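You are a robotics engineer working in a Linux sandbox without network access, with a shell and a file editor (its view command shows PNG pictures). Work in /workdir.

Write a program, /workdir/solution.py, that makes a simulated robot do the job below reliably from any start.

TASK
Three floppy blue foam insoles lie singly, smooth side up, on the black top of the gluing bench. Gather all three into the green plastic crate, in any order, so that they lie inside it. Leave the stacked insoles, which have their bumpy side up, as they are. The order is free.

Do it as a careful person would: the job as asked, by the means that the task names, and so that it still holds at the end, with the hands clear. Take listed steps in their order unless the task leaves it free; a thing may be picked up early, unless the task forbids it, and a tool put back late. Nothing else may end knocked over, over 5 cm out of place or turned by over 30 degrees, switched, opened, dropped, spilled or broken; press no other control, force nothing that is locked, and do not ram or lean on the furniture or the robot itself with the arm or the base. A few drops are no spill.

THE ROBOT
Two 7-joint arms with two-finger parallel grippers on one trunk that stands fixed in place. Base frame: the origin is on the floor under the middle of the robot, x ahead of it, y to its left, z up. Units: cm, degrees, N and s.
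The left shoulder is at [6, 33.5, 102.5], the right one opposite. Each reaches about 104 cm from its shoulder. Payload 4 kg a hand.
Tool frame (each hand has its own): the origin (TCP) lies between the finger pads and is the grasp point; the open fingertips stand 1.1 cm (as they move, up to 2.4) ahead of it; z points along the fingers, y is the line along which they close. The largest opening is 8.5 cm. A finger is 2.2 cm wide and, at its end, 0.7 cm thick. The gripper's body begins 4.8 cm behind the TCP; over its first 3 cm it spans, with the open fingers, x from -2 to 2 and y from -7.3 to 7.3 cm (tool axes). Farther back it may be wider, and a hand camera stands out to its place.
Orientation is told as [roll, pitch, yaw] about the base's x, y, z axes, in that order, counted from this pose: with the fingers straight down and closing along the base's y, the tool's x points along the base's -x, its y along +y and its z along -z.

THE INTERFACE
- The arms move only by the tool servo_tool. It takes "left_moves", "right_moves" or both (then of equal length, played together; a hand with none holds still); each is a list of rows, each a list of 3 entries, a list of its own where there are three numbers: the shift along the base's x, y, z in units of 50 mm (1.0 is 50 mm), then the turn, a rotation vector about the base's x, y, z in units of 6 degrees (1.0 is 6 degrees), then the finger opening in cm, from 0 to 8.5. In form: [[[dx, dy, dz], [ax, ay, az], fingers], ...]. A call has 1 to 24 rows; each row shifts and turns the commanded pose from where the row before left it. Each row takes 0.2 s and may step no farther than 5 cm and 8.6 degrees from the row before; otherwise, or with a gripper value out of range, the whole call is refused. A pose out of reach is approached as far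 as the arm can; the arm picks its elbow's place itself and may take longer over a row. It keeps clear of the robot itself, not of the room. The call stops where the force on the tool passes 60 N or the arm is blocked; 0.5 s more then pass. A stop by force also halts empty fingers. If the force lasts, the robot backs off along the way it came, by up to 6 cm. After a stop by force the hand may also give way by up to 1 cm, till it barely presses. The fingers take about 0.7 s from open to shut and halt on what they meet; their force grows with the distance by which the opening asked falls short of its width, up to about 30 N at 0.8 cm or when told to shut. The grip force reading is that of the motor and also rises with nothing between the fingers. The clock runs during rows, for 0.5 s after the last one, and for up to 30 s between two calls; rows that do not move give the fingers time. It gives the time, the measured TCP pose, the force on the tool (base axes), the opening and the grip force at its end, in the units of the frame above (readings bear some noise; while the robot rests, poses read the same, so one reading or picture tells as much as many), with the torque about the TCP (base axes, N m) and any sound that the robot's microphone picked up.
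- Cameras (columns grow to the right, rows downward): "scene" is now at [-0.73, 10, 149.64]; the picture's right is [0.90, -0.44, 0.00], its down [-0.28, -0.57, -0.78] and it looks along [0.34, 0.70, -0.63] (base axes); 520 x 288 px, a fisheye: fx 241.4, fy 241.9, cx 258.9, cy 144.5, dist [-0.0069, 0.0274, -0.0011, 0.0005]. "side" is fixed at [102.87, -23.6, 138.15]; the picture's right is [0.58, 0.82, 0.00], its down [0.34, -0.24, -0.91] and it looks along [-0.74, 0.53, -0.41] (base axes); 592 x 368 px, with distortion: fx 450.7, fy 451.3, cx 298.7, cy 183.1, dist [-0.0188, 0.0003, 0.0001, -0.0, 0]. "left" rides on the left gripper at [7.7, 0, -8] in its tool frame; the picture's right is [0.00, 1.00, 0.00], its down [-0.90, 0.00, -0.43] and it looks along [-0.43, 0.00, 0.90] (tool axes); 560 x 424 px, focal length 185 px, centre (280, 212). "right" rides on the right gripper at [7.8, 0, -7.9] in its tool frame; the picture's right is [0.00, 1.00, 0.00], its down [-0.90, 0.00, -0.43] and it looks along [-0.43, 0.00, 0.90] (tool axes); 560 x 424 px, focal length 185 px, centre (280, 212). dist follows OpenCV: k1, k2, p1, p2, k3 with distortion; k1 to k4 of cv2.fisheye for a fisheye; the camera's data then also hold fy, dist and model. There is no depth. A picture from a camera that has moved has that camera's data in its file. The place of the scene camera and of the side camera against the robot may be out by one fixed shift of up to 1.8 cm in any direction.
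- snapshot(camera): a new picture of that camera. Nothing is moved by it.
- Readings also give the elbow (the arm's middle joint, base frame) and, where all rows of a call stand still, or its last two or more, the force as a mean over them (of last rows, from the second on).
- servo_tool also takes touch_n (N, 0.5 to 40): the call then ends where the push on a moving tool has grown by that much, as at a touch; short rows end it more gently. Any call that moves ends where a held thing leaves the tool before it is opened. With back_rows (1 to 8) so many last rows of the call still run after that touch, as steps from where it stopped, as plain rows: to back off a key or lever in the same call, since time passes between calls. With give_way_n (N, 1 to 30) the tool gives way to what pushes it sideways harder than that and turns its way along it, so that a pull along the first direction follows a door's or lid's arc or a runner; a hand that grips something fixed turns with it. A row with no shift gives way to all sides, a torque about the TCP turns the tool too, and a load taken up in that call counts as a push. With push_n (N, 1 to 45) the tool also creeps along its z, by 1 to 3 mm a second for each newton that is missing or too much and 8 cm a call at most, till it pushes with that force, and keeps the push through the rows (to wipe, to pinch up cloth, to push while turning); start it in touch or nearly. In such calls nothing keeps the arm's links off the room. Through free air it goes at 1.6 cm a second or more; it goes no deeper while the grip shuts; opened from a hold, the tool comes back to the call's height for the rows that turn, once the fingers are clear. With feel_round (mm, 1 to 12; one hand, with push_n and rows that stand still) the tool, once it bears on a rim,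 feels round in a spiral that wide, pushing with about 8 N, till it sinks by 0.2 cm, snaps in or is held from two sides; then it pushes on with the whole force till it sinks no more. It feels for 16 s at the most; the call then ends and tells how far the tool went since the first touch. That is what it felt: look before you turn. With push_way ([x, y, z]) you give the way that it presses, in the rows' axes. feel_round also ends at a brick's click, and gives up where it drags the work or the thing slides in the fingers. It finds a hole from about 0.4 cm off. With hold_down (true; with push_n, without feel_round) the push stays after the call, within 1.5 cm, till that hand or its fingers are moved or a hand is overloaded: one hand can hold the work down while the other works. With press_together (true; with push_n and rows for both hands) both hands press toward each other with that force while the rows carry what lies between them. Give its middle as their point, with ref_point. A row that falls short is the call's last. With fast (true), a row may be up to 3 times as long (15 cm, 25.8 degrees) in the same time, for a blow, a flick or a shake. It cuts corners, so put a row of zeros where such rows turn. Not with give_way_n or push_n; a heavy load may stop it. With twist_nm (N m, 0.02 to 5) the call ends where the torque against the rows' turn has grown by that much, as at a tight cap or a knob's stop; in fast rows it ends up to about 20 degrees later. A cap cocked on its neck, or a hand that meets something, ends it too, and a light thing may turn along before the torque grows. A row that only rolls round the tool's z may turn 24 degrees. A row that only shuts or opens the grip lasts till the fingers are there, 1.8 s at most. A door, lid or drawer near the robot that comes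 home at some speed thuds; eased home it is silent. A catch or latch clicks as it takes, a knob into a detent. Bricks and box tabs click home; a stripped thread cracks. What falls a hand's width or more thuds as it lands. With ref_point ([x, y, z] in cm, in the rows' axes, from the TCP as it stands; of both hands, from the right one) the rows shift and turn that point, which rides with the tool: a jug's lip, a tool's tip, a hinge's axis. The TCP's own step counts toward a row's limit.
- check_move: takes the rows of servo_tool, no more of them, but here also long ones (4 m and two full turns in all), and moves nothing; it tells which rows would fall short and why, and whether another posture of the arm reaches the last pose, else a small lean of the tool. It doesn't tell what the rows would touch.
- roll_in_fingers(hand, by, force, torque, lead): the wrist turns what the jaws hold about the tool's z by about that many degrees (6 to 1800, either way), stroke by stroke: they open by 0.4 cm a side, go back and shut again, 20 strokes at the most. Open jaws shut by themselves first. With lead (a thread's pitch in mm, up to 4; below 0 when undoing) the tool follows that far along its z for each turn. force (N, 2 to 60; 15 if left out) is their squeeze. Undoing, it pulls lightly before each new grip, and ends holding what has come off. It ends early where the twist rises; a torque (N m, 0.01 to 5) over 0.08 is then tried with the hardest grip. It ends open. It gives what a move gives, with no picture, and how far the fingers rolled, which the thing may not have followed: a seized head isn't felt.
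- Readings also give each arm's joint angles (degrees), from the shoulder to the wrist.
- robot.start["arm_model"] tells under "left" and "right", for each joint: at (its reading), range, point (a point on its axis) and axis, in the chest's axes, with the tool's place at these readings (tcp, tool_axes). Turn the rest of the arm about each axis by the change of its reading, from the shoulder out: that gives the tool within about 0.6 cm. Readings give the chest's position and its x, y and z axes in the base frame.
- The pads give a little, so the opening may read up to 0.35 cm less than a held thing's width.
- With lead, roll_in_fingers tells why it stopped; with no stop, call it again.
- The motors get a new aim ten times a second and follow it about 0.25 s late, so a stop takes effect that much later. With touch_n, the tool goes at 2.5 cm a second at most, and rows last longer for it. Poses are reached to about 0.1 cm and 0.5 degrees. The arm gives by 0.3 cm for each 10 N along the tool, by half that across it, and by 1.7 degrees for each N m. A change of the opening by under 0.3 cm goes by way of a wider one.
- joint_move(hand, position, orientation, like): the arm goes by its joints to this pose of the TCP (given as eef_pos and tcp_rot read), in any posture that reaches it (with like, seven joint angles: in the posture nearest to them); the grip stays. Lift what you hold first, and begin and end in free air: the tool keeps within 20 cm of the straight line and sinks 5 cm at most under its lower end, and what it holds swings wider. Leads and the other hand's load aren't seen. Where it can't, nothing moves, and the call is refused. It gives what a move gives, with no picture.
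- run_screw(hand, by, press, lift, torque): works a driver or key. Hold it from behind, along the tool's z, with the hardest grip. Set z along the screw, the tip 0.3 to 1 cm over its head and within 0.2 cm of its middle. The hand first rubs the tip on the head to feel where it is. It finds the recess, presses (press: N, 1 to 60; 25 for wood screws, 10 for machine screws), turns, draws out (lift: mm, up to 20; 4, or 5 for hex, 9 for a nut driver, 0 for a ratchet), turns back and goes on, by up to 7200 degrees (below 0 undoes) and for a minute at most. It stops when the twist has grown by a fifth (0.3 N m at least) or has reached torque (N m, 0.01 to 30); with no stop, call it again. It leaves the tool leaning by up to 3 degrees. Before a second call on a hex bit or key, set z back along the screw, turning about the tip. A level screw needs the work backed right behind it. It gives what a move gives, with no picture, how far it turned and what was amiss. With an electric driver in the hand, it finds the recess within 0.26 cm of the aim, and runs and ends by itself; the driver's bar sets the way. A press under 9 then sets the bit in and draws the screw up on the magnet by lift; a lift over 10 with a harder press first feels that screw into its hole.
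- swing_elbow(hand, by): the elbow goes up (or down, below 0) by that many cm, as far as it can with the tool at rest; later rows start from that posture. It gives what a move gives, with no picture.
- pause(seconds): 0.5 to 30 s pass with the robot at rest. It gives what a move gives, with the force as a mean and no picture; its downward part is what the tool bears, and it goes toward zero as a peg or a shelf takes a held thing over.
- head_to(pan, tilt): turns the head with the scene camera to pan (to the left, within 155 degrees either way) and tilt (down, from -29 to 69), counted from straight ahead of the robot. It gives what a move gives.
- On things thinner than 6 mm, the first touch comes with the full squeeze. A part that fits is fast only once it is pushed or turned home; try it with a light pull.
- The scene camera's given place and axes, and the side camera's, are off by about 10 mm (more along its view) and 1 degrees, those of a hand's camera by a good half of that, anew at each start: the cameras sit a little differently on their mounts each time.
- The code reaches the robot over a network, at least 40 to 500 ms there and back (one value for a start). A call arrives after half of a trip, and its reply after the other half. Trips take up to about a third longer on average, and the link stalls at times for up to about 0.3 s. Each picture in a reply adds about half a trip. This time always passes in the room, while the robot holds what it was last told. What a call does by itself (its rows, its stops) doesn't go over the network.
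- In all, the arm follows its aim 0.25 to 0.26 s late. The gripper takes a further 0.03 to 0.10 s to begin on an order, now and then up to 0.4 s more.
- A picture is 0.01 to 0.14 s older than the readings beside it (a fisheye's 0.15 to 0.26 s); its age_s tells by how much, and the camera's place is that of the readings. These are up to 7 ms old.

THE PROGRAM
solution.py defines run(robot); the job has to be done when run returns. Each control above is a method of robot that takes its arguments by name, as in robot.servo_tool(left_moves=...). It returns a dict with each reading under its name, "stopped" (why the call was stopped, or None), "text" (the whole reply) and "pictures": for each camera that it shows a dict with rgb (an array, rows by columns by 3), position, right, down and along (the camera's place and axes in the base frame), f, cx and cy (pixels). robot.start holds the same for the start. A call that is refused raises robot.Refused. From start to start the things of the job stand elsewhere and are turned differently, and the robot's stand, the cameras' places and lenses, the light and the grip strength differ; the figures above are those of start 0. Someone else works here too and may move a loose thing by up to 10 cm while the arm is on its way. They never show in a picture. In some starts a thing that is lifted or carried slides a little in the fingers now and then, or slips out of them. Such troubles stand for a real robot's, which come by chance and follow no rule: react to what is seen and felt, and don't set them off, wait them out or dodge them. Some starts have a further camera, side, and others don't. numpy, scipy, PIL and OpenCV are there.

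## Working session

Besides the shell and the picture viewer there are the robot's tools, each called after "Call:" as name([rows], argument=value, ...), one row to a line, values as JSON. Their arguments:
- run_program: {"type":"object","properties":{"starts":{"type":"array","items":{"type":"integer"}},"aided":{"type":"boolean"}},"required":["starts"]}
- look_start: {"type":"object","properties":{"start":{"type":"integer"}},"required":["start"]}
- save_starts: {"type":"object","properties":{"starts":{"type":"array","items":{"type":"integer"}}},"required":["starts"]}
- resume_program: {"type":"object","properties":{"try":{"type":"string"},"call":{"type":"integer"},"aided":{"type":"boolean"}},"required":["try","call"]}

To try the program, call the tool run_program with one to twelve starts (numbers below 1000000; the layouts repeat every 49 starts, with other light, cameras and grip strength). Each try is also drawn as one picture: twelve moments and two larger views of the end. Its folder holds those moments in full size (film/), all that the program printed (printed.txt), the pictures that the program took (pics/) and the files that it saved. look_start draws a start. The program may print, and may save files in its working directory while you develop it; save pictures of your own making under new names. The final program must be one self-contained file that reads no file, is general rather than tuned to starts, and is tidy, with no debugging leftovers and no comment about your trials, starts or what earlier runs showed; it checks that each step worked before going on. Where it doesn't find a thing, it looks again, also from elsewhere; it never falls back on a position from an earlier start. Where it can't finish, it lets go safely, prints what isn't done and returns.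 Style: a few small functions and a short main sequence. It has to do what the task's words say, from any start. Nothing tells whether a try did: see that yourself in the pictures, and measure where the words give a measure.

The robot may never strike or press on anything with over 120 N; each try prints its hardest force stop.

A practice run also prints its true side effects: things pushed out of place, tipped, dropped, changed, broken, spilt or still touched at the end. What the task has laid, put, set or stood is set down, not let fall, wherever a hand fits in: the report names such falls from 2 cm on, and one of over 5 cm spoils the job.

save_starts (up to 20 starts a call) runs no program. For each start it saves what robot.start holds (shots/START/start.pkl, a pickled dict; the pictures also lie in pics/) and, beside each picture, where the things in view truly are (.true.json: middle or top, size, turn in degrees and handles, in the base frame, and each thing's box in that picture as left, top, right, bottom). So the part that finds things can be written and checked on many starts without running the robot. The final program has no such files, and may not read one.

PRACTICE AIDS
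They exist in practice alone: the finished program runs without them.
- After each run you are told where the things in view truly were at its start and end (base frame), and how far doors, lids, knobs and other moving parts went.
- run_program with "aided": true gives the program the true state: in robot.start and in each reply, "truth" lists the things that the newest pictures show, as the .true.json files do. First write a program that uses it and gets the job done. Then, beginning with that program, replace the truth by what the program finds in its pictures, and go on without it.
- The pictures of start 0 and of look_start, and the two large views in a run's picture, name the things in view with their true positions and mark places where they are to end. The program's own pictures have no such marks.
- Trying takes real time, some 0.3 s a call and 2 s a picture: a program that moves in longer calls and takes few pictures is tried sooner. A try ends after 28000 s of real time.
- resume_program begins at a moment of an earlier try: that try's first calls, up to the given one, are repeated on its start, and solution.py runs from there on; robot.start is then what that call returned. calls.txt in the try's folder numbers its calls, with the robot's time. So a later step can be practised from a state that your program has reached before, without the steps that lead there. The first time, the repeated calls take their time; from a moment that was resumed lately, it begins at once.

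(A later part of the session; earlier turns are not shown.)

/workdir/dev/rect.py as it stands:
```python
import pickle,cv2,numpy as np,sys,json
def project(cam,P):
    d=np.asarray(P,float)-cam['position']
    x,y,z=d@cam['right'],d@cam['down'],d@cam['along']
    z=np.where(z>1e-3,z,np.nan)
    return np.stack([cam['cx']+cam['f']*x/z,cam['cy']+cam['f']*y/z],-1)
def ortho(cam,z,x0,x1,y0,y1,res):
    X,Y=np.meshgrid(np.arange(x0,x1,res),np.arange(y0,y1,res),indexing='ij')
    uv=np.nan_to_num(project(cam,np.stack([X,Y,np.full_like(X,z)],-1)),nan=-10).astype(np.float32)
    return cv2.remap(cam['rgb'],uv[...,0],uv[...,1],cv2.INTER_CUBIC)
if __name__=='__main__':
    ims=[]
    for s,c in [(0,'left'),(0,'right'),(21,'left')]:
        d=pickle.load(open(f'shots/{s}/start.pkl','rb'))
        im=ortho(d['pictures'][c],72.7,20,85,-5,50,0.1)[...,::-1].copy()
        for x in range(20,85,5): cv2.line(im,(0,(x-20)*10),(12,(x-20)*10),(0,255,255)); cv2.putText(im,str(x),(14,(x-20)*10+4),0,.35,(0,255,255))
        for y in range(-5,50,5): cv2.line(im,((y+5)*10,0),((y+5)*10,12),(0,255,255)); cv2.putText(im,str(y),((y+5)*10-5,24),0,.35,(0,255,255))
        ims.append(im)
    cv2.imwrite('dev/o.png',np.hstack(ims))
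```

View /workdir/dev/m1.png

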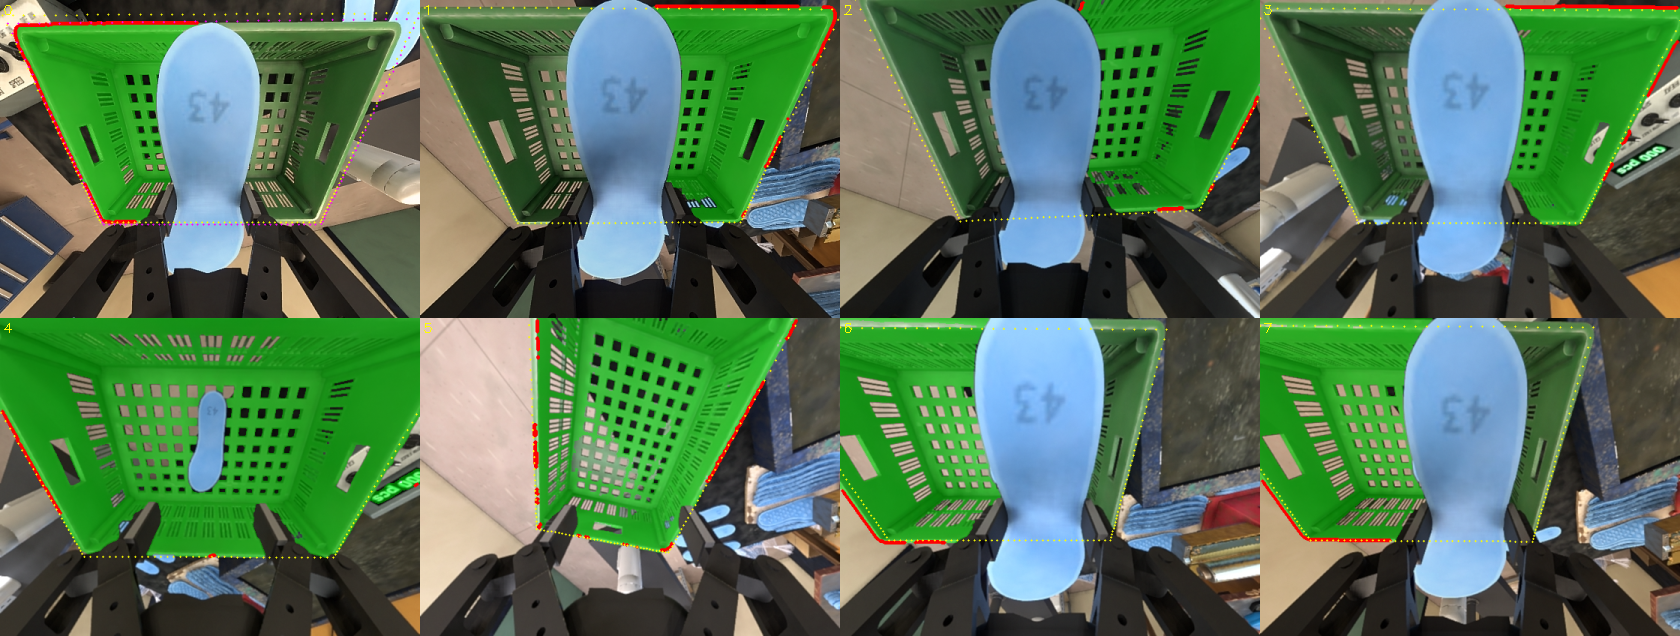

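```bash
cd /workdir && ls && ls dev && cat dev/core.py
```

```text
dev
pics
runs
shots
solution.py
start0
base.py
core.py
exp1.py
exp2.py
exp3.py
exp4.py
m1.png
m2.png
mont.py
o.png
outline.py
outs.pkl
rect.py
showcrate.py
summary.py
test_cal.py
test_off.py
test_start.py
vision.py
"""Gather the three loose insoles from the gluing bench into the green crate.

One hand does the job, guided by its own camera. It pinches each insole across the waist, gently
enough to keep it flat, and sets it down on the crate's floor. An insole that leaves no room for
the jaws is first slid free with the fingertips.

Lengths are in cm and angles in degrees. A pose is (x, y, heading) in the base frame.
"""
from collections import namedtuple

import cv2
import numpy as np
from scipy.interpolate import splev, splprep
from scipy.optimize import least_squares
from scipy.spatial import cKDTree
from scipy.spatial.transform import Rotation

COUNT = 3
MAX_STEPS = 30

# An insole seen from its smooth side: origin in the waist, first axis toward the toe.
INSOLE = [(-11.7, 0.0), (-10.7, -2.0), (-8.8, -3.1), (-6.5, -3.4), (-4.3, -3.3), (-2.0, -3.25),
          (0.2, -3.4), (2.4, -3.9), (4.5, -4.8), (6.6, -5.6), (8.8, -5.9), (11.0, -5.9),
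          (13.2, -5.4), (15.1, -4.1), (15.6, -2.0), (14.8, 0.0), (13.1, 1.5), (11.2, 2.7),
          (9.0, 3.4), (6.8, 3.6), (4.6, 3.7), (2.3, 3.5), (0.1, 3.4), (-2.2, 3.3), (-4.5, 3.3),
          (-6.7, 3.4), (-8.9, 3.2), (-10.9, 2.1), (-11.7, 0.0)]
THICKNESS, CENTRE, MIDLENGTH = 0.9, (2.7, -0.65), 1.95
CRATE_HALF, CRATE_HEIGHT, CRATE_FLOOR, CRATE_CORNER = np.array([27.0, 19.0]), 20.0, 1.2, 1.5
SLOT_PITCH, SLOT_LIMIT = 11.0, 14.0

# The open hand seen from above, its camera toward the negative first axis.
HAND = [(4.8, 0), (2.3, 7.5), (-2.3, 7.5), (-9.5, 4.5), (-9.5, -4.5), (-2.3, -7.5), (2.3, -7.5)]
FINGERTIPS = [(a, b) for a in (-1.1, 1.1) for b in (-5.0, -4.2, 4.2, 5.0)]
CAMERA_OFFSET = 7.7
OPEN, PINCH, RELEASE = 8.5, 5.3, 7.8
TIP_OPEN, TIP_PINCH, TIP_SHUT = 1.1, 2.05, 2.4      # fingertips ahead of the TCP
CARRY, LOOK = CRATE_HEIGHT + 6.0, CRATE_HEIGHT + 16.0  # TCP heights over the bench
MAX_TWIST, LEAN = 150.0, 20.0
TOUCH_N, GUARD_N = 4.0, 6.0

# side is -1 for the mirrored outline; support is the share of the outline seen against black.
Insole = namedtuple("Insole", "pose side support", defaults=(1, 0.0))


class Setback(Exception):
    """A step did not work as planned."""


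# ---------------------------------------------------------------- geometry

def wrap(angle):
    return (angle + 180.0) % 360.0 - 180.0


def unit(angle):
    return np.stack([np.cos(np.radians(angle)), np.sin(np.radians(angle))], -1)


def bearing(vector):
    return np.degrees(np.arctan2(vector[1], vector[0]))


def apart(a, b):
    return np.linalg.norm(a[:2] - b[:2])


def to_base(points, pose):
    return np.asarray(points, float) @ unit([pose[2], pose[2] + 90]) + pose[:2]


def to_local(points, pose):
    return (np.asarray(points, float) - pose[:2]) @ unit([pose[2], pose[2] + 90]).T


def grid(half, step):
    """A square raster of points round the origin, as rows by columns by 2."""
    ticks = np.arange(-half, half + step / 2, step)
    return np.stack(np.meshgrid(ticks, ticks, indexing="ij"), -1)


SPLINE = splprep(np.transpose(INSOLE), s=0, per=True)[0]
OUTLINE = np.transpose(splev(np.arange(160) / 160, SPLINE))
NORMALS = np.transpose(splev(np.arange(160) / 160, SPLINE, der=1))[:, ::-1] * [1, -1]
NORMALS /= np.linalg.norm(NORMALS, axis=1, keepdims=True)
OUTLINE_TREE = cKDTree(OUTLINE)
HAND_OUTLINE = np.linspace(HAND, np.roll(HAND, 1, 0), 10).reshape(-1, 2)
ORIGIN = Insole(np.zeros(3))


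def on_insole(points, insole):
    """Points of an insole's own frame, in the base frame."""
    return to_base(np.asarray(points) * [1, insole.side], insole.pose)


def off_insole(points, insole):
    """How far the points lie outside an insole's outline (below 0 inside)."""
    local = to_local(points, insole.pose) * [1, insole.side]
    gap, nearest = OUTLINE_TREE.query(local)
    along_normal = np.sum((local - OUTLINE[nearest]) * NORMALS[nearest], -1)
    return np.where(gap < 1.0, along_normal, gap * np.sign(along_normal))


def off_crate(points, crate):
    """How far the points lie outside the crate's footprint (below 0 inside)."""
    over = np.abs(to_local(points, crate)) - CRATE_HALF
    return np.linalg.norm(np.maximum(over, 0), axis=-1) + np.minimum(over.max(-1), 0)


def away_from_crate(point, crate):
    """The direction in which a point gains distance from the crate fastest."""
    angles = np.arange(0.0, 360.0, 3.0)
    return angles[np.argmax(off_crate(point + unit(angles), crate))]


def face(margin):
    """Points that cover an insole's face, keeping a margin from its outline."""
    points = grid(16, 1.0)
    return points[off_insole(points, ORIGIN) < -margin]


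def stencil(heading, side):
    """Weights of an insole's face and of a ring round it, for a search by correlation."""
    off = off_insole(grid(18, 0.5), Insole(np.array([0, 0, heading]), side))
    return [(part / part.sum()).astype(np.float32) for part in (off < -0.2, (off > 0.4) & (off < 1.4))]


FACE, AREA = face(0.6), len(face(0.0))
STENCILS = {(heading, side): stencil(heading, side) for heading in range(0, 360, 6) for side in (1, -1)}


def overlap(insole, other):
    return np.mean(off_insole(on_insole(FACE, insole), other) < 0)


# ---------------------------------------------------------------- seeing

class View:
    """A hand camera's picture with its colour masks and its corrected camera pose."""

    def __init__(self, picture, mount):
        self.picture = picture
        self.focal, self.centre = picture["f"], np.array([picture["cx"], picture["cy"]])
        self.aim(mount)
        self.rgb = cv2.GaussianBlur(np.ascontiguousarray(picture["rgb"], np.uint8), (3, 3), 0.6)
        hue, sat, val = cv2.split(cv2.cvtColor(self.rgb, cv2.COLOR_RGB2HSV))
        red, green, blue = cv2.split(self.rgb.astype(np.int16))
        washed_out = (np.minimum(green, blue) >= 200) & (np.minimum(green, blue) >= red - 4)
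        bluish = (hue >= 84) & (hue <= 118) & (sat >= 28) & (val >= 70) | washed_out
        self.blue = bluish & (val > 0.62 * cv2.dilate(val * bluish, np.ones((7, 7))))
        self.dark = ~self.blue & (val < 0.6 * cv2.dilate(val * bluish, np.ones((31, 31))))
        self.green = (hue >= 40) & (hue <= 69) & (sat >= 65) & (green - np.minimum(red, blue) >= 16)
        rows, cols = np.indices(val.shape)
        outward = np.maximum(np.abs(cols - self.centre[0]) / self.focal - 0.7, 0)
        self.hand = (rows - self.centre[1]) / self.focal > 0.05 + 0.45 * outward
        self.hand &= ~self.blue & ~self.green & (val < 110)

    def aim(self, mount):
        """Apply a correction (shift, rotation vector) of the camera on its mount."""
        axes = np.stack([self.picture[name] for name in ("right", "down", "along")], 1)
        self.origin = self.picture["position"] + axes @ mount[:3]
        self.axes = axes @ Rotation.from_rotvec(mount[3:], degrees=True).as_matrix()

    def on_plane(self, pixels, z):
        """Where the pixels' rays meet the level plane z (far away for rays that miss it)."""
        rays = np.c_[(pixels - self.centre) / self.focal, np.ones(len(pixels))] @ self.axes.T
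        return self.origin[:2] + rays[:, :2] * (z - self.origin[2]) / np.minimum(rays[:, 2:], -0.01)

    def sample(self, image, points, z, outside=False):
        """The image's values at the points of the level plane z."""
        rays = np.insert(points - self.origin[:2], 2, z - self.origin[2], -1) @ self.axes
        flat = rays[..., :2] / np.maximum(rays[..., 2:], 1e-3)
        pixels = np.rint(flat * self.focal + self.centre).astype(int)
        inside = np.clip(pixels, 0, np.array(image.shape[1::-1]) - 1)
        return np.where((inside == pixels).all(-1), image[inside[..., 1], inside[..., 0]], outside)

    def border(self, mask, cover):
        """Pixels on the borders of a mask, except where the hand or a cover cuts it off."""
        found = cv2.findContours(mask.astype(np.uint8), cv2.RETR_LIST, cv2.CHAIN_APPROX_NONE)[0]
        pixels = np.vstack([np.zeros((0, 1, 2), int), *found])[:, 0]
        cut = cv2.dilate((cover | self.hand).astype(np.uint8), np.ones((7, 7)),
                         borderType=cv2.BORDER_CONSTANT, borderValue=1)
        return pixels[cut[pixels[:, 1], pixels[:, 0]] == 0]


def fit_insole(view, z, guess):
    """Fit the outline to the blue borders near a guess; None if no insole lies there."""
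    edge = view.on_plane(view.border(view.blue, view.green), z)
    edge, insole = edge[np.linalg.norm(edge - guess.pose[:2], axis=1) < 20], guess
    for reach in (1.5, 0.6):
        near = edge[np.abs(off_insole(edge, insole)) < reach]
        if len(near) < 30:
            return None
        fit = least_squares(lambda pose: off_insole(near, Insole(pose, guess.side)), insole.pose,
                            loss="cauchy", f_scale=reach / 4, x_scale=[1, 1, 5], max_nfev=30)
        insole = Insole(fit.x, guess.side)
    blue = view.sample(view.blue, on_insole(FACE, insole), z)
    seen = view.sample(~view.hand & ~view.green, on_insole(FACE, insole), z)
    if blue.mean() < 0.4 or blue.sum() < 0.9 * seen.sum():
        return None
    on_edge = cKDTree(near).query(on_insole(OUTLINE, insole))[0] < 0.55
    on_black = view.sample(view.dark, on_insole(OUTLINE + NORMALS, insole), z)
    return insole._replace(support=np.mean(on_edge & on_black))


def is_smooth(view, z, insole):
    """Whether the face lacks the fine contrast of the bumpy side."""
    red = view.rgb[..., 0] + np.float32(1)
    contrast = np.abs(cv2.GaussianBlur(red, (0, 0), 1) / cv2.GaussianBlur(red, (0, 0), 2.5) - 1)
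    return np.median(view.sample(contrast, on_insole(face(1.6), insole), z, 0.0)) < 0.012


def find_insoles(view, z):
    """The insoles that lie singly on black at the level z, the most clearly outlined first."""
    points = grid(60, 0.5) + view.origin[:2]
    blue = view.sample(view.blue, points, z)
    bare = view.sample(~view.blue & ~view.hand & ~view.green, points, z)
    black = view.sample(view.dark & ~view.hand, points, z)
    inner, outer = np.float32(blue - 2.0 * bare), np.float32(black - 1.0 * blue)
    best, shapes = np.zeros(blue.shape), np.zeros(blue.shape + (2,))
    for shape, (body, ring) in STENCILS.items():
        score = cv2.filter2D(inner, -1, body) + cv2.filter2D(outer, -1, ring)
        shapes[score > best] = shape
        best = np.maximum(best, score)
    likely = best > 0.7
    points, shapes, best, found = points[likely], shapes[likely], best[likely], []
    while best.any() and len(found) < 2 * COUNT:
        at = best.argmax()
        guess = Insole(np.append(points[at], shapes[at, 0]), shapes[at, 1])
        best[off_insole(points, guess) < 0] = 0
        insole = fit_insole(view, z, guess)
        if insole and insole.support > 0.4 and all(overlap(insole, other) < 0.6 for other in found):
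            found.append(insole)
    return sorted(found, key=lambda insole: -insole.support)


def find_smooth_insoles(view, z):
    return [insole for insole in find_insoles(view, z) if is_smooth(view, z, insole)][:COUNT]


def find_level(view):
    """The level at which the picture's insoles have their true size, and those insoles."""
    trials = [(z, find_smooth_insoles(view, z)) for z in range(61, 89, 3)]
    return max(trials, key=lambda trial: sum(insole.support for insole in trial[1]))


def calibrate(sightings, z):
    """The camera's mounting error and the insoles' level that make all sightings agree."""
    poses, groups = [], []
    for view, insoles in sightings:
        pixels = view.border(view.blue, view.green)
        for insole in insoles:
            index = next((i for i, pose in enumerate(poses) if apart(pose, insole.pose) < 4
                          and abs(wrap(pose[2] - insole.pose[2])) < 10), len(poses))
            if index == len(poses):
                poses.append(insole.pose)
            near = np.abs(off_insole(view.on_plane(pixels, z), insole)) < 0.7
            groups.append((view, pixels[near][::2], index, insole.side))

    def misfit(x):
        mount, level, blur, places = x[:6], x[6], x[7], x[8:].reshape(-1, 3)
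        parts = [0.3 * mount]
        for view, pixels, index, side in groups:
            view.aim(mount)
            parts.append(off_insole(view.on_plane(pixels, level), Insole(places[index], side)) + blur)
        return np.concatenate(parts)

    fit = least_squares(misfit, np.concatenate([np.zeros(6), [z, 0.1], *poses]), loss="soft_l1",
                        f_scale=0.15, max_nfev=40)
    if len(groups) < len(poses) + 2 or np.median(np.abs(fit.fun)) > 0.12:
        raise Setback("the views of the insoles do not agree")
    return fit.x[:6], fit.x[6]


def crate_patch(view, bench):
    """The mask of the largest green patch within the arm's range, with its cut-off parts."""
    green = cv2.morphologyEx(view.green.astype(np.uint8), cv2.MORPH_CLOSE, np.ones((3, 3)))
    green = cv2.morphologyEx(green, cv2.MORPH_OPEN, np.ones((3, 3)))
    _, labels, stats, middles = cv2.connectedComponentsWithStats(green)
    middles = view.on_plane(np.nan_to_num(middles), bench + CRATE_HEIGHT / 2)
    areas = stats[:, cv2.CC_STAT_AREA] * (np.linalg.norm(middles - view.origin[:2], axis=1) < 110)
    areas[0] = 0
    if areas.max() < 1500:
        return None, None
    middle = middles[areas.argmax()]
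    belongs = (areas > 0.05 * areas.max()) & (np.linalg.norm(middles - middle, axis=1) < 45)
    return belongs[labels], middle


def off_silhouette(points, crate, view, bench):
    """How far points of the rim's plane lie outside the crate as the camera sees it."""
    arcs = unit(np.add.outer([0, 90, 180, 270], [0, 45, 90]))
    rim = np.sign(arcs[:, 1:2]) * (CRATE_HALF - CRATE_CORNER) + CRATE_CORNER * arcs
    rim = to_base(rim.reshape(-1, 2), crate)
    foot = rim + (view.origin[:2] - rim) * CRATE_HEIGHT / (view.origin[2] - bench)
    corners = np.vstack([rim, foot])
    hull = corners[cv2.convexHull(np.float32(corners), returnPoints=False)[:, 0]]
    normals = (np.roll(hull, -1, 0) - hull)[:, ::-1] * [1, -1]
    normals /= np.linalg.norm(normals, axis=1, keepdims=True) + 1e-9
    return np.max(points @ normals.T - np.sum(hull * normals, 1), 1)


def find_crate(views, bench):
    """The crate's pose from its silhouettes; None unless the views leave only one answer."""
    edges, hulls, middle = [], [], None
    for view in views:
        patch, spot = crate_patch(view, bench)
        if patch is not None:
            hull = cv2.convexHull(cv2.findNonZero(patch.astype(np.uint8)))
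            edge = view.border(patch, view.blue)[::2]
            outer = np.array([cv2.pointPolygonTest(hull, p.tolist(), True) < 2.5 for p in edge], bool)
            edges.append((view, view.on_plane(edge[outer], bench + CRATE_HEIGHT)))
            hulls.append((view, view.on_plane(hull[:, 0], bench + CRATE_HEIGHT)))
            middle = spot
    count = sum(len(points) for _, points in edges)
< truncated lines 341-495 >
...            spot = hand.shoulder[:2] + 40 * unit(hand.outward * angle)
                hand.travel(spot, max(hand.place[2], hand.shoulder[2] + 10), hand.facing(spot))
                yield hand.look()

    def get_bearings(self):
        """Find the insoles and the crate roughly, choose the hand and park the other."""
        views, insoles, crates = [], [], []
        for view in self.wide_views():
            views.append(view)
            if not insoles:
                self.level, insoles = find_level(view)
            crates = [spot for _, spot in (crate_patch(v, self.bench) for v in views) if spot is not None]
            if insoles and crates:
                break
        else:
            raise Setback("the insoles or the crate are not in sight")
        self.home = np.mean([on_insole(CENTRE, insole) for insole in insoles], 0)
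        self.crate = np.append(crates[0], 0.0)
        worker, idle = sorted(self.hands, key=lambda hand: max(apart(hand.shoulder, self.home),
                                                               apart(hand.shoulder, self.crate)))
        spot = idle.shoulder[:2] + 33 * unit(idle.outward * 35)
        idle.travel(spot, self.bench + LOOK + 6, idle.facing(spot) + idle.twist(idle.place[:2], idle.yaw) / 2)
        self.hand = worker

    def look_over(self, spot, height=LOOK, twist=0.0):
        """Bring the camera over a spot, as near as the arm allows, and take a picture."""
        hand, z = self.hand, self.bench + height
        yaw = hand.facing(spot) + twist
        xy = hand.within_reach(spot + CAMERA_OFFSET * unit(yaw), z)
        if abs(hand.read("joint angles")[2]) > 50 and not hand.holds():
            hand.move(hand.within_reach(hand.place[:2], self.bench + LOOK), self.bench + LOOK)
            hand.travel(xy, max(z, self.bench + LOOK), yaw)
        hand.move(xy, z, yaw)
        return hand.look()

    def survey(self):
        """See the insoles from several sides, which also calibrates the hand's camera."""
        if self.hand is None:
            self.get_bearings()
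        self.hand.mount, sightings = np.zeros(6), []
        sense = np.sign(self.hand.twist(self.hand.place[:2], self.hand.yaw))
        for sideways, height, twist in ((0, LOOK + 4, 120), (7, CARRY + 2, 40), (-7, LOOK, -50)):
            spot = self.home + sideways * unit(self.hand.facing(self.home) + 90)
            view = self.look_over(spot, height, sense * twist)
            insoles = find_smooth_insoles(view, self.level)
            sightings.append((view, insoles))
            if len(insoles) == COUNT:
                self.home = np.mean([on_insole(CENTRE, insole) for insole in insoles], 0)
        self.hand.mount, self.level = calibrate(sightings, self.level)
        self.look_over(self.crate[:2])
        self.surveyed = True

    def locate_crate(self):
        """Measure the crate from where the hand is, and from above it if that is not enough."""
        views = []
        for twist in (None, 0, 60, -60):
            views.append(self.hand.look() if twist is None else self.look_over(self.crate[:2], LOOK, twist))
            crate = find_crate(views, self.bench)
            if crate is not None:
                self.crate = np.append(crate[:2], self.crate[2] + wrap(2 * (crate[2] - self.crate[2])) / 2)
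                return views[-1]
            spot = crate_patch(views[-1], self.bench)[1]
            if spot is not None and off_crate(spot, self.crate) > 0:
                self.crate[:2] = spot
        raise Setback("the crate is not clearly in sight")

    def note_contents(self, view):
        """Mark the parts of the crate's floor that a view from above shows covered."""
        if off_crate(view.origin[:2], self.crate) < -2:
            blue = view.sample(view.blue, to_base(FLOOR, self.crate), self.level + CRATE_FLOOR)
            self.filled |= cv2.morphologyEx(np.uint8(blue), cv2.MORPH_OPEN, np.ones((3, 3))) > 0

    def find_loose(self):
        """The insoles still on the bench, sought where they lay and then round the crate."""
        around = to_base([(1.3, 0), (0, 1.4), (-1.3, 0), (0, -1.4)] * CRATE_HALF, self.crate)
        spots = [self.home, self.crate[:2], *sorted(around, key=lambda spot: apart(spot, self.home))]
        for spot, twist in [(spot, twist) for twist in (0, 70) for spot in spots]:
            if self.count >= COUNT:
                break
            view = self.look_over(spot, LOOK, twist)
            self.note_contents(view)
            loose = [insole for insole in find_insoles(view, self.level)
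                     if off_crate(insole.pose[:2], self.crate) > 0
                     and (is_smooth(view, self.level, insole) or self.held and insole.support > 0.6)]
            if loose:
                return loose
        return []

    # ------------------------------------------------------------ picking up

    def plan_grasp(self, insole, others):
        """The room that the hand has to spare at an insole's waist, and its yaw there."""
        xy, options = insole.pose[:2], []
        for yaw in (insole.pose[2], insole.pose[2] + 180):
            if abs(self.hand.twist(xy, yaw)) < MAX_TWIST:
                pose = np.append(xy, yaw)
                rooms = [off_crate(to_base(HAND_OUTLINE, pose), self.crate).min() - 1.3]
                rooms += [off_insole(to_base(FINGERTIPS, pose), other).min() - 0.4 for other in others]
                options.append((min(rooms), yaw))
        return max(options, key=lambda option: min(option[0], 0))

    def fetch(self):
        """Pick up the next insole, or make room for that; False if none is left to fetch."""
        self.note_contents(self.locate_crate())
        loose = self.find_loose()
        if not loose:
            return False
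        plans = [(insole, [other for other in loose if other is not insole]) for insole in loose]
        insole, others = max(plans, key=lambda plan: (min(self.plan_grasp(*plan)[0], 0),
                                                      -off_crate(plan[0].pose[:2], self.crate)))
        room, yaw = self.plan_grasp(insole, others)
        missed_before = self.missed is not None and apart(self.missed, insole.pose) < 5
        self.missed = None
        if room < 0 or missed_before:
            self.slide(insole, others)
        else:
            self.pick(insole, yaw)
        return True

    def recheck(self, insole):
        """The insole's pose in a new picture; a setback if it no longer lies where it did."""
        seen = fit_insole(self.hand.look(), self.level, insole)
        if seen is None or apart(seen.pose, insole.pose) > 1.5 or abs(seen.pose[2] - insole.pose[2]) > 6:
            raise Setback("the insole is not where it was")
        return seen

    def pick(self, insole, yaw):
        """Come down round the waist, feel the bench, pinch the foam and lift it."""
        hand, turned = self.hand, yaw - insole.pose[2]
        hand.move(hand.within_reach(insole.pose[:2], self.bench + CARRY), self.bench + CARRY, yaw, opening=OPEN)
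        for height in (13.0, 5.5):
            insole = self.recheck(insole)
            hand.move(insole.pose[:2], self.bench + height, insole.pose[2] + turned, touch_n=GUARD_N)
        insole = self.recheck(insole)
        xy, yaw = insole.pose[:2], insole.pose[2] + turned
        hand.move(xy, self.bench + 4.0, yaw, touch_n=GUARD_N)
        ground = hand.feel_down(xy, self.bench - 1.5, yaw) - TIP_OPEN
        hand.move(xy, ground + TIP_PINCH, yaw, opening=PINCH, rows=4)
        self.held, self.missed = (insole.side, -turned), xy
        if hand.holds():
            xy = xy + unit(away_from_crate(xy, self.crate)) * np.clip(
                3.0 - off_crate(on_insole(OUTLINE, insole), self.crate).min(), 0, 3)
            hand.move(xy, ground + 6.0, step=1.5)
        view = hand.look()
        between = to_base(grid(1.5, 0.5), np.append(hand.place[:2], yaw))
        if not hand.holds() or view.sample(view.blue, between, hand.place[2] - 1.2).mean() < 0.5:
            hand.move(hand.place[:2], hand.place[2], opening=OPEN, rows=2)
            raise Setback("the grasp came up empty")
        self.felt, self.missed = min(self.felt, ground), None
        self.rise()

    def plan_slide(self, insole, others):
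        """The shortest shift, toward the free bench, after which the insole can be grasped."""
        def cost(shift):
            moved = Insole(insole.pose + np.append(shift, 0), insole.side)
            lack = max(1.5 - self.plan_grasp(moved, others)[0], 0)
            crowding = sum(overlap(moved, other) for other in others)
            squeezed = max(-off_crate(on_insole(OUTLINE[::4], moved), self.crate).min(), 0)
            return (10 * (lack + squeezed) + 50 * crowding + np.linalg.norm(shift)
                    + 0.7 * apart(on_insole(CENTRE, moved), self.home))

        return min((length * unit(angle) for length in range(3, 16, 2) for angle in range(0, 360, 15)), key=cost)

    def slide(self, insole, others):
        """Press on the insole with shut fingers, leaning away from the crate, and draw it free."""
        hand, shift, centre = self.hand, self.plan_slide(insole, others), on_insole(CENTRE, insole)
        twist = hand.twist(centre, away_from_crate(centre, self.crate) + 180)
        yaw = hand.facing(centre) + np.clip(twist, -MAX_TWIST, MAX_TWIST)
        xy = centre - TIP_SHUT * np.sin(np.radians(LEAN)) * unit(yaw)
        above = hand.within_reach(xy - 4 * unit(yaw), self.bench + CARRY)
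        hand.move(above, self.bench + CARRY, yaw, opening=OPEN)
        self.recheck(insole)
        hand.move(above, self.bench + CARRY, yaw, lean=LEAN, opening=0.0)
        hand.move(xy, self.level + 6.0, yaw, lean=LEAN, touch_n=GUARD_N)
        z = hand.feel_down(xy, self.level, yaw, LEAN)
        hand.move(xy + shift, z, yaw, lean=LEAN, step=0.6, push_n=TOUCH_N, push_way=[0, 0, -1])
        hand.move(xy + shift, z + 3.0, yaw, lean=LEAN)
        self.rise()

    # ------------------------------------------------------------ setting down

    def slots(self, yaw):
        """Hand poses for three insoles side by side across the crate, as far as the arm reaches."""
        across = -MIDLENGTH * unit(yaw + self.held[1])
        places = [(u, to_base([u, 0], self.crate) + across) for u in np.arange(-SLOT_LIMIT, SLOT_LIMIT + 0.1, 0.5)]
        low = [u for u, xy in places if self.hand.reaches(xy, self.bench + 7)]
        high = [xy for u, xy in places if self.hand.reaches(xy, self.bench + CARRY)]
        if not high:
            return []
        pitch = min(SLOT_PITCH, (low[-1] - low[0]) / 2)
        middle = np.clip(0, low[0] + pitch, low[-1] - pitch)
        spots = [to_base([middle + step * pitch, 0], self.crate) + across for step in (0, 1, -1)]
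        return [(xy, min(high, key=lambda entry: apart(entry, xy)), yaw, pitch) for xy in spots
                if abs(self.hand.twist(xy, yaw)) < MAX_TWIST]

    def lying_at(self, xy, yaw):
        """The held insole, were the hand at this pose."""
        return Insole(np.append(xy, yaw + self.held[1]), self.held[0])

    def taken(self, xy, yaw):
        """The share of the held insole that would lie on others at this hand pose."""
        return np.sum(off_insole(to_base(FLOOR[self.filled], self.crate), self.lying_at(xy, yaw)) < 0) / AREA

    def deliver(self):
        """Carry the held insole over the crate, set it on the floor and see that it lies there."""
        hand = self.hand
        inner = np.clip(to_local(hand.place[:2], self.crate), 12 - CRATE_HALF, CRATE_HALF - 12)
        xy = hand.within_reach(to_base(inner, self.crate), self.bench + LOOK)
        twist = np.clip(hand.twist(xy, hand.yaw), -MAX_TWIST, MAX_TWIST)
        hand.move(xy, self.bench + LOOK, hand.facing(xy) + twist)
        self.locate_crate()
        options = self.slots(self.crate[2] + 90) + self.slots(self.crate[2] - 90)
        if not options:
            raise Setback("the crate is out of reach")
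        xy, entry, yaw, _ = min(options, key=lambda slot: (
            -round(slot[3]), round(10 * self.taken(slot[0], slot[2])),
            round(apart(slot[0], self.crate) / 6), abs(hand.twist(slot[0], slot[2])) // 90, -slot[0][0]))
        hand.move(entry, self.bench + CARRY, yaw)
        ground = self.felt + CRATE_FLOOR + THICKNESS * (self.taken(xy, yaw) > 0.05)
        hand.move(xy, ground + 5.5, yaw, touch_n=GUARD_N)
        self.set_down(ground)
        hand.move(xy, ground + 5.5, yaw)
        hand.move(entry, self.bench + CARRY, yaw, opening=OPEN)
        hand.move(hand.within_reach(entry, self.bench + LOOK), self.bench + LOOK)
        view = hand.look()
        if view.sample(view.blue, on_insole(FACE, self.lying_at(xy, yaw)), ground + THICKNESS).mean() < 0.6:
            raise Setback("the insole is not seen where it was set down")
        self.delivered += 1

    def set_down(self, ground):
        """Lower the held insole till it all but rests, without pressing on it, and let go."""
        hand = self.hand
        hand.steer(hand.place[:2], ground + TIP_PINCH + 0.4, step=0.4, touch_n=TOUCH_N)
        if not hand.holds():
            raise Setback("the insole left the fingers")
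        hand.move(hand.place[:2], hand.place[2], opening=RELEASE, rows=4)

    def rise(self):
        """Bring the hand upright and above the crate's rim; empty fingers open there."""
        hand = self.hand
        z = max(hand.place[2], self.bench + CARRY)
        hand.move(hand.within_reach(hand.place[:2], z), z, lean=-hand.read("tcp_rot")[1])
        hand.move(hand.place[:2], z, opening=PINCH if hand.holds() else OPEN)

    def step(self):
        """Do what is due next; False once nothing more can be done."""
        if not self.surveyed:
            self.survey()
            return True
        self.rise()
        if self.hand.holds():
            self.deliver()
            return True
        return self.fetch()

    def withdraw(self):
        """Put back anything still held and leave the hand high over the bench."""
        if self.hand is None:
            return
        self.rise()
        if self.hand.holds():
            self.hand.move(self.home, self.bench + CARRY)
            self.hand.move(self.home, self.bench + 7.0, touch_n=GUARD_N)
            self.set_down(self.felt)
            self.rise()
        self.hand.move(self.hand.within_reach(self.home, self.bench + LOOK), self.bench + LOOK,
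                       self.hand.facing(self.home))


def run(robot):
    job = Job(robot)
    for _ in range(MAX_STEPS):
        try:
            if not job.step():
                break
        except (Setback, robot.Refused) as setback:
            print("Setback:", setback)
    try:
        job.withdraw()
    except (Setback, robot.Refused) as setback:
        print("Could not withdraw the hand:", setback)
    if job.count >= COUNT:
        print("Done: all three insoles lie in the crate.")
    else:
        print(f"Not done: {COUNT - job.count} of the {COUNT} insoles could not be brought into the crate.")
```

```bash
cd /workdir && cat dev/test_off.py dev/showcrate.py dev/mont.py && cat solution.py && ls runs && nproc
```

```text
import sys,pickle,json,time,glob,numpy as np
sys.path.insert(0,'dev')
from core import *
np.set_printoptions(suppress=True,precision=1)
Z=np.zeros(6)
for s in range(0,30):
    d=pickle.load(open(f'shots/{s}/start.pkl','rb'))
    v=View(d['pictures']['left'],Z); t0=time.time()
    z,I=find_level(v)
    print(s,z,[round(float(i.support),2) for i in I],crate_patch(v,z-.9)[1],'%.1fs'%(time.time()-t0),end=' | ' if s%2==0 else '\n')
for d in sorted(glob.glob('runs/006_*')):
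    L=pickle.load(open(d+'/log.pkl','rb'))
    C=[t for l in L for t in l['truth'] if 'crate' in t['name'] and 'top' in t][0]
    S=[]
    for l in L[:3]+[L[5]]:
        v=View(l['pic'],Z); S.append((v,find_smooth_insoles(v,72.9)))
    m,z=calibrate(S,72.9)
    o=[]
    for l in L:
        if l['tag'] in('crate','placed','bench') or (l['tag']=='over' and l['pos'][2]>100):
            cr=find_crate([View(l['pic'],m)],z-0.9)
            o.append(l['tag'][0]+('-' if cr is None else '%.1f/%.0f'%(apart(cr,np.array(C['top'])),abs(wrap(2*(cr[2]-C['yaw']))/2))))
    print(d[-7:],[len(s[1]) for s in S],' '.join(o))
import sys,pickle,numpy as np
sys.path.insert(0,'dev')
from core import *
from mont import mont
from rect import project
def draw(v,bench,crates):
    im=v.picture['rgb'][...,::-1].copy()
    patch,_=crate_patch(v,bench)
    if patch is not None:
        im[patch]=(im[patch]*0.6+np.array([0,100,0])).astype(np.uint8)
        hull=cv2.convexHull(cv2.findNonZero(patch.astype(np.uint8)))
        for p in v.border(patch,v.blue):
            if cv2.pointPolygonTest(hull,p.tolist(),True)<2.5: cv2.circle(im,tuple(p.tolist()),2,(0,0,255),-1)
    for c,col in crates:
        if c is None: continue
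        P=to_base(np.linspace([[1,1],[1,-1],[-1,-1],[-1,1]],[[1,-1],[-1,-1],[-1,1],[1,1]],40).reshape(-1,2)*CRATE_HALF,np.array(c))
        for u in project(v.picture,np.c_[P,np.full(len(P),bench+20)]):
            if np.isfinite(u).all() and abs(u).max()<2000: cv2.circle(im,(int(u[0]),int(u[1])),1,col,-1)
    return im
if __name__=='__main__':
    ims=[]
    for s,tag,k in [(15,'over',0),(8,'over',0),(22,'over',2),(13,'over',0),(13,'placed',0),(18,'crate',0),(25,'over',2),(11,'over',2)]:
        L=pickle.load(open(f'runs/006_start{s}/log.pkl','rb'))
        C=[t for l in L for t in l['truth'] if 'crate' in t['name'] and 'top' in t][0]
        l=[l for l in L if l['tag']==tag][k]; v=View(l['pic'],np.zeros(6))
        ims.append(draw(v,72,[([*C['top'][:2],C['yaw']],(0,255,255)),(find_crate([v],72),(255,0,255))]))
    mont(ims,'dev/m1.png',4,w=420)
import sys,cv2,numpy as np
def mont(files,out,cols=4,w=420,labels=None):
    ims=[]
    for i,f in enumerate(files):
        im=cv2.imread(f) if isinstance(f,str) else f
        h=int(w*424/560)
        s=min(w/im.shape[1],h/im.shape[0])
        r=cv2.resize(im,None,fx=s,fy=s,interpolation=cv2.INTER_AREA)
        c=np.zeros((h,w,3),np.uint8); c[:min(h,r.shape[0]),:min(w,r.shape[1])]=r[:h,:w]
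        cv2.putText(c,labels[i] if labels else (f[-28:] if isinstance(f,str) else str(i)),(3,14),0,0.45,(0,255,255),1)
        ims.append(c)
    while len(ims)%cols: ims.append(np.zeros_like(ims[0]))
    cv2.imwrite(out,np.vstack([np.hstack(ims[i:i+cols]) for i in range(0,len(ims),cols)]))
if __name__=='__main__':
    mont(sys.argv[3:],sys.argv[1],int(sys.argv[2]))
import numpy as np, cv2, pickle
from scipy.spatial.transform import Rotation as Rot
DOWN = np.diag([-1.0, 1.0, -1.0])
def rpy(r,p,y): return Rot.from_euler('xyz',[r,p,y],degrees=True).as_matrix() @ DOWN
class Arm:
    def __init__(s, robot, side):
        s.robot, s.side = robot, side
        s.last = robot.start
        s.grip = 8.5
        s.p = np.array(s.last[side+'_eef_pos'],float); s.R = rpy(*s.last[side+'_tcp_rot'])
    def get(s,k): return np.array(s.last[s.side+'_'+k],float)
    def show(s,tag=''):
        r=s.last
        print(tag,'t',r['clock'],'p',s.get('eef_pos'),'rot',s.get('tcp_rot'),'F',s.get('wrist_force'),'T',s.get('wrist_torque'),'w',s.get('grip_width'),'gf',s.get('grip_force'),'stop',r['stopped'],list(r.get('pictures',{})))
    def servo(s,rows,**kw):
        s.last=s.robot.servo_tool(**{s.side+'_moves':rows},**kw)
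        return s.last
    def sync(s):
        s.p=s.get('eef_pos'); s.R=rpy(*s.get('tcp_rot'))
    def go(s,p=None,R=None,grip=None,step=4.0,turn=7.0,n=1,**kw):
        p=s.p if p is None else np.array(p,float); R=s.R if R is None else R
        g0=s.grip
        if grip is not None: s.grip=grip
        d=p-s.p; rv=Rot.from_matrix(R@s.R.T).as_rotvec(degrees=True)
        n=int(max(n,np.ceil(np.linalg.norm(d)/step),np.ceil(np.linalg.norm(rv)/turn)))
        rows=[[(d/n/5).tolist(),(rv/n/6).tolist(),float(g0+(s.grip-g0)*(i+1)/n)] for i in range(n)]
        for i in range(0,n,24):
            s.servo(rows[i:i+24],**kw)
            if s.last['stopped']: break
        s.p,s.R=p,R
        if s.last['stopped']: s.sync()
        return s.last
def truth(r,name='insole'):
    t=r.get('truth')
    return t
def fwd(w):
    sn=0.656-(8.5-w)/2/5.7
    return 5.7*(np.sqrt(1-sn*sn)-0.755)
def ins(r,tag=''):
    for t in r.get('truth') or []:
        if '43' in t['name']: print('   ',tag,t['centre'],t['corners'],t['top_z'])
        if 'crate' in t['name']: print('   ',tag,t)
def run(robot):
    f=open('log.txt','w'); import builtins
    global print
    print=lambda *a: (f.write(' '.join(map(str,a))+'\n'),f.flush())
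    np.set_printoptions(suppress=True)
    b=Arm(robot,'right'); b.last=robot.joint_move(hand='right',position=[35,-53,114],orientation=[0,0,145],like=[-35,10,0,90,0,80,0]); b.show('park')
    a=Arm(robot,'left')
    a.last=robot.joint_move(hand='left',position=[40,22,106],orientation=[0,0,90],like=[18,10,0,90,0,80,70]); a.sync()
    R=rpy(0,-20,90); tipoff=-R[:,2]*2.4
    for y,F,dy in [(11,2,-3),(23,5,-6),(33.8,10,-7)]:
        p=np.array([39.4,y+0.8,72.9])+tipoff
        a.go([p[0],p[1]-3,100],R,grip=0); a.go(p+[0,0,2.5]); a.show('above')
        a.go(p+[0,0,-2],touch_n=F,step=0.25); a.show('touch')
        a.last=robot.pause(seconds=0.6); a.show('pause')
        robot.snapshot(camera='left'); ins(robot.snapshot(camera='side'))
        a.go(a.p+[0,dy,0],step=0.6,push_n=F,push_way=[0,0,-1]); a.show('drag'); a.sync()
        ins(robot.snapshot(camera='left'))
        a.go(a.p+[0,-2,25]); ins(robot.snapshot(camera='left'))
        if y==11:
            pass
003_start0
004_start0
005_start0
005_start1
005_start11
005_start5
005_start6
005_start7
005_start8
005_start9
006_start11
006_start12
006_start13
006_start15
006_start16
006_start17
006_start18
006_start22
006_start25
006_start7
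006_start8
006_start9
007_start21
2
```

```bash
cd /workdir && sed -n 325,500p dev/core.py
```

```text
    best = min(fits, key=lambda fit: fit.cost)
    good = np.abs(best.fun[:count]) < 0.8
    slopes = best.jac[:count][good, :2]
    pinned = np.linalg.eigvalsh(slopes.T @ slopes)[0] > 12
    rivals = [fit for fit in fits if apart(fit.x, best.x) > 2.5 and fit.cost < 1.5 * best.cost + 3]
    return best.x if good.mean() > 0.85 and pinned and not rivals else None


# ---------------------------------------------------------------- moving

class Hand:
    """One arm with its fingers pointing down, moved to absolute places."""

    def __init__(self, robot, side):
        self.robot, self.side, self.reply = robot, side, robot.start
        model = robot.start["arm_model"][side]
        shoulder, elbow, wrist = np.array(model["point"])[[1, 3, 5]]
        self.shoulder = shoulder + robot.start["chest position"]
        self.span = np.linalg.norm(elbow - shoulder) + np.linalg.norm(wrist - elbow) - 1.2
        self.length = np.linalg.norm(wrist - model["tcp"])
        self.sense = np.sign(model["axis"][0][2])
        self.outward = np.sign(self.shoulder[1])
        self.mount, self.opening = np.zeros(6), OPEN

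    def read(self, name):
        return np.array(self.reply[f"{self.side}_{name}"], float)

    @property
    def place(self):
        return self.read("eef_pos")

    @property
    def yaw(self):
        return self.read("tcp_rot")[2]

    def holds(self):
        return self.opening == PINCH and self.read("grip_force") > 4.0

    def look(self):
        return View(self.robot.snapshot(camera=self.side)["pictures"][self.side], self.mount)

    def facing(self, xy):
        """The yaw that leaves the wrist joint in the middle of its range at this place."""
        return bearing(self.shoulder[:2] - xy)

    def twist(self, xy, yaw):
        return wrap(yaw - self.facing(xy))

    def radius(self, z):
        return np.sqrt(self.span ** 2 - (z + self.length - self.shoulder[2]) ** 2)

    def reaches(self, xy, z):
        return apart(xy, self.shoulder) <= self.radius(z)

    def within_reach(self, xy, z):
        """The place nearest to xy that the hand reaches comfortably at the height z."""
        distance = np.clip(apart(xy, self.shoulder), 24.0, self.radius(z))
        return self.shoulder[:2] - distance * unit(self.facing(xy))

    def travel(self, xy, z, yaw):
        """Go through free air by the joints, into the plain posture with the elbow up."""
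        turn, twist = wrap(self.facing(xy) + 180), self.twist(xy, yaw)
        like = [self.sense * turn, 10, 0, 90, 0, 80, self.sense * twist]
        self.reply = self.robot.joint_move(hand=self.side, position=[*map(float, xy), float(z)],
                                           orientation=[0.0, 0.0, float(wrap(yaw))],
                                           like=list(map(float, like)))
        self.confirm(np.append(xy, z), yaw)

    def steer(self, xy, z, yaw=None, lean=0.0, opening=None, step=4.0, rows=1, **feel):
        """Head for a pose in a straight line; tells why the call stopped early, if it did."""
        start, tilt, grip = self.place, self.read("tcp_rot"), self.opening
        yaw = tilt[2] if yaw is None else yaw
        self.opening = grip if opening is None else opening
        turn = (self.twist(xy, yaw) - self.twist(start[:2], tilt[2])
                + wrap(self.facing(xy) - self.facing(start[:2])))
        shift, change = np.append(xy, z) - start, np.array([-tilt[0], -lean - tilt[1], turn])
        count = int(np.ceil(max(rows, np.linalg.norm(shift) / step, np.linalg.norm(change) / 7.5)))
        parts = np.linspace(0, 1, count + 1)
        way = Rotation.from_euler("xyz", tilt + np.outer(parts, change), degrees=True)
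        turns = (way[1:] * way[:-1].inv()).as_rotvec(degrees=True)
        moves = [[(shift / count / 5).tolist(), (axis / 6).tolist(), float(width)]
                 for axis, width in zip(turns, np.linspace(grip, self.opening, count + 1)[1:])]
        for first in range(0, count, 24):
            self.reply = self.robot.servo_tool(**{f"{self.side}_moves": moves[first:first + 24]}, **feel)
            if self.reply["stopped"]:
                break
        return self.reply["stopped"]

    def move(self, xy, z, yaw=None, **how):
        """Go to a pose in a straight line and check that the hand got there."""
        stopped = self.steer(xy, z, yaw, **how)
        if stopped:
            raise Setback(stopped)
        self.confirm(np.append(xy, z), yaw)

    def confirm(self, place, yaw):
        if np.linalg.norm(self.place - place) > 1.2 or yaw is not None and abs(wrap(self.yaw - yaw)) > 4:
            raise Setback("the hand fell short of its aim")

    def feel_down(self, xy, z, yaw=None, lean=0.0):
        """Sink gently till the fingertips touch, to z at the lowest; gives the TCP's height."""
        if not self.steer(xy, z, yaw, lean, step=0.4, touch_n=TOUCH_N):
            raise Setback("the fingers found nothing to touch")
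        return self.place[2]


# ---------------------------------------------------------------- the job

FLOOR = grid(25, 1.0)[:, 8:-8]  # the crate's floor, in the crate's own frame


class Job:
    """What is known of the bench, the crate and the insoles, and the steps of the work."""

    def __init__(self, robot):
        self.hands = [Hand(robot, side) for side in ("left", "right")]
        self.first_views = [View(robot.start["pictures"][hand.side], hand.mount) for hand in self.hands
                            if hand.side in robot.start["pictures"]]
        self.hand = None
        self.level = None       # the insoles' upper face, as the camera sees it
        self.felt = np.inf      # the bench top, as the fingers feel it
        self.home = None        # the middle of where the insoles were found
        self.crate = None
        self.surveyed = False
        self.filled = np.zeros(FLOOR.shape[:2], bool)
        self.delivered = 0
        self.held = None        # the held insole's side, and its heading less the hand's yaw
        self.missed = None      # where the last grasp came up empty

    @property
    def bench(self):
        return self.level - THICKNESS

    @property
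    def count(self):
        return max(self.delivered, int(self.filled.sum() / AREA + 0.6))

    # ------------------------------------------------------------ looking

    def wide_views(self):
        """The pictures at hand, then pictures from a sweep of each arm."""
        yield from self.first_views
        for angle in (0, 45, 90):
            for hand in self.hands:
                spot = hand.shoulder[:2] + 40 * unit(hand.outward * angle)
                hand.travel(spot, max(hand.place[2], hand.shoulder[2] + 10), hand.facing(spot))
                yield hand.look()

    def get_bearings(self):
        """Find the insoles and the crate roughly, choose the hand and park the other."""
        views, insoles, crates = [], [], []
        for view in self.wide_views():
            views.append(view)
            if not insoles:
                self.level, insoles = find_level(view)
            crates = [spot for _, spot in (crate_patch(v, self.bench) for v in views) if spot is not None]
            if insoles and crates:
                break
        else:
            raise Setback("the insoles or the crate are not in sight")
        self.home = np.mean([on_insole(CENTRE, insole) for insole in insoles], 0)
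        self.crate = np.append(crates[0], 0.0)
        worker, idle = sorted(self.hands, key=lambda hand: max(apart(hand.shoulder, self.home),
                                                               apart(hand.shoulder, self.crate)))
        spot = idle.shoulder[:2] + 33 * unit(idle.outward * 35)
        idle.travel(spot, self.bench + LOOK + 6, idle.facing(spot) + idle.twist(idle.place[:2], idle.yaw) / 2)
        self.hand = worker

    def look_over(self, spot, height=LOOK, twist=0.0):
        """Bring the camera over a spot, as near as the arm allows, and take a picture."""
        hand, z = self.hand, self.bench + height
        yaw = hand.facing(spot) + twist
        xy = hand.within_reach(spot + CAMERA_OFFSET * unit(yaw), z)
        if abs(hand.read("joint angles")[2]) > 50 and not hand.holds():
            hand.move(hand.within_reach(hand.place[:2], self.bench + LOOK), self.bench + LOOK)
            hand.travel(xy, max(z, self.bench + LOOK), yaw)
```

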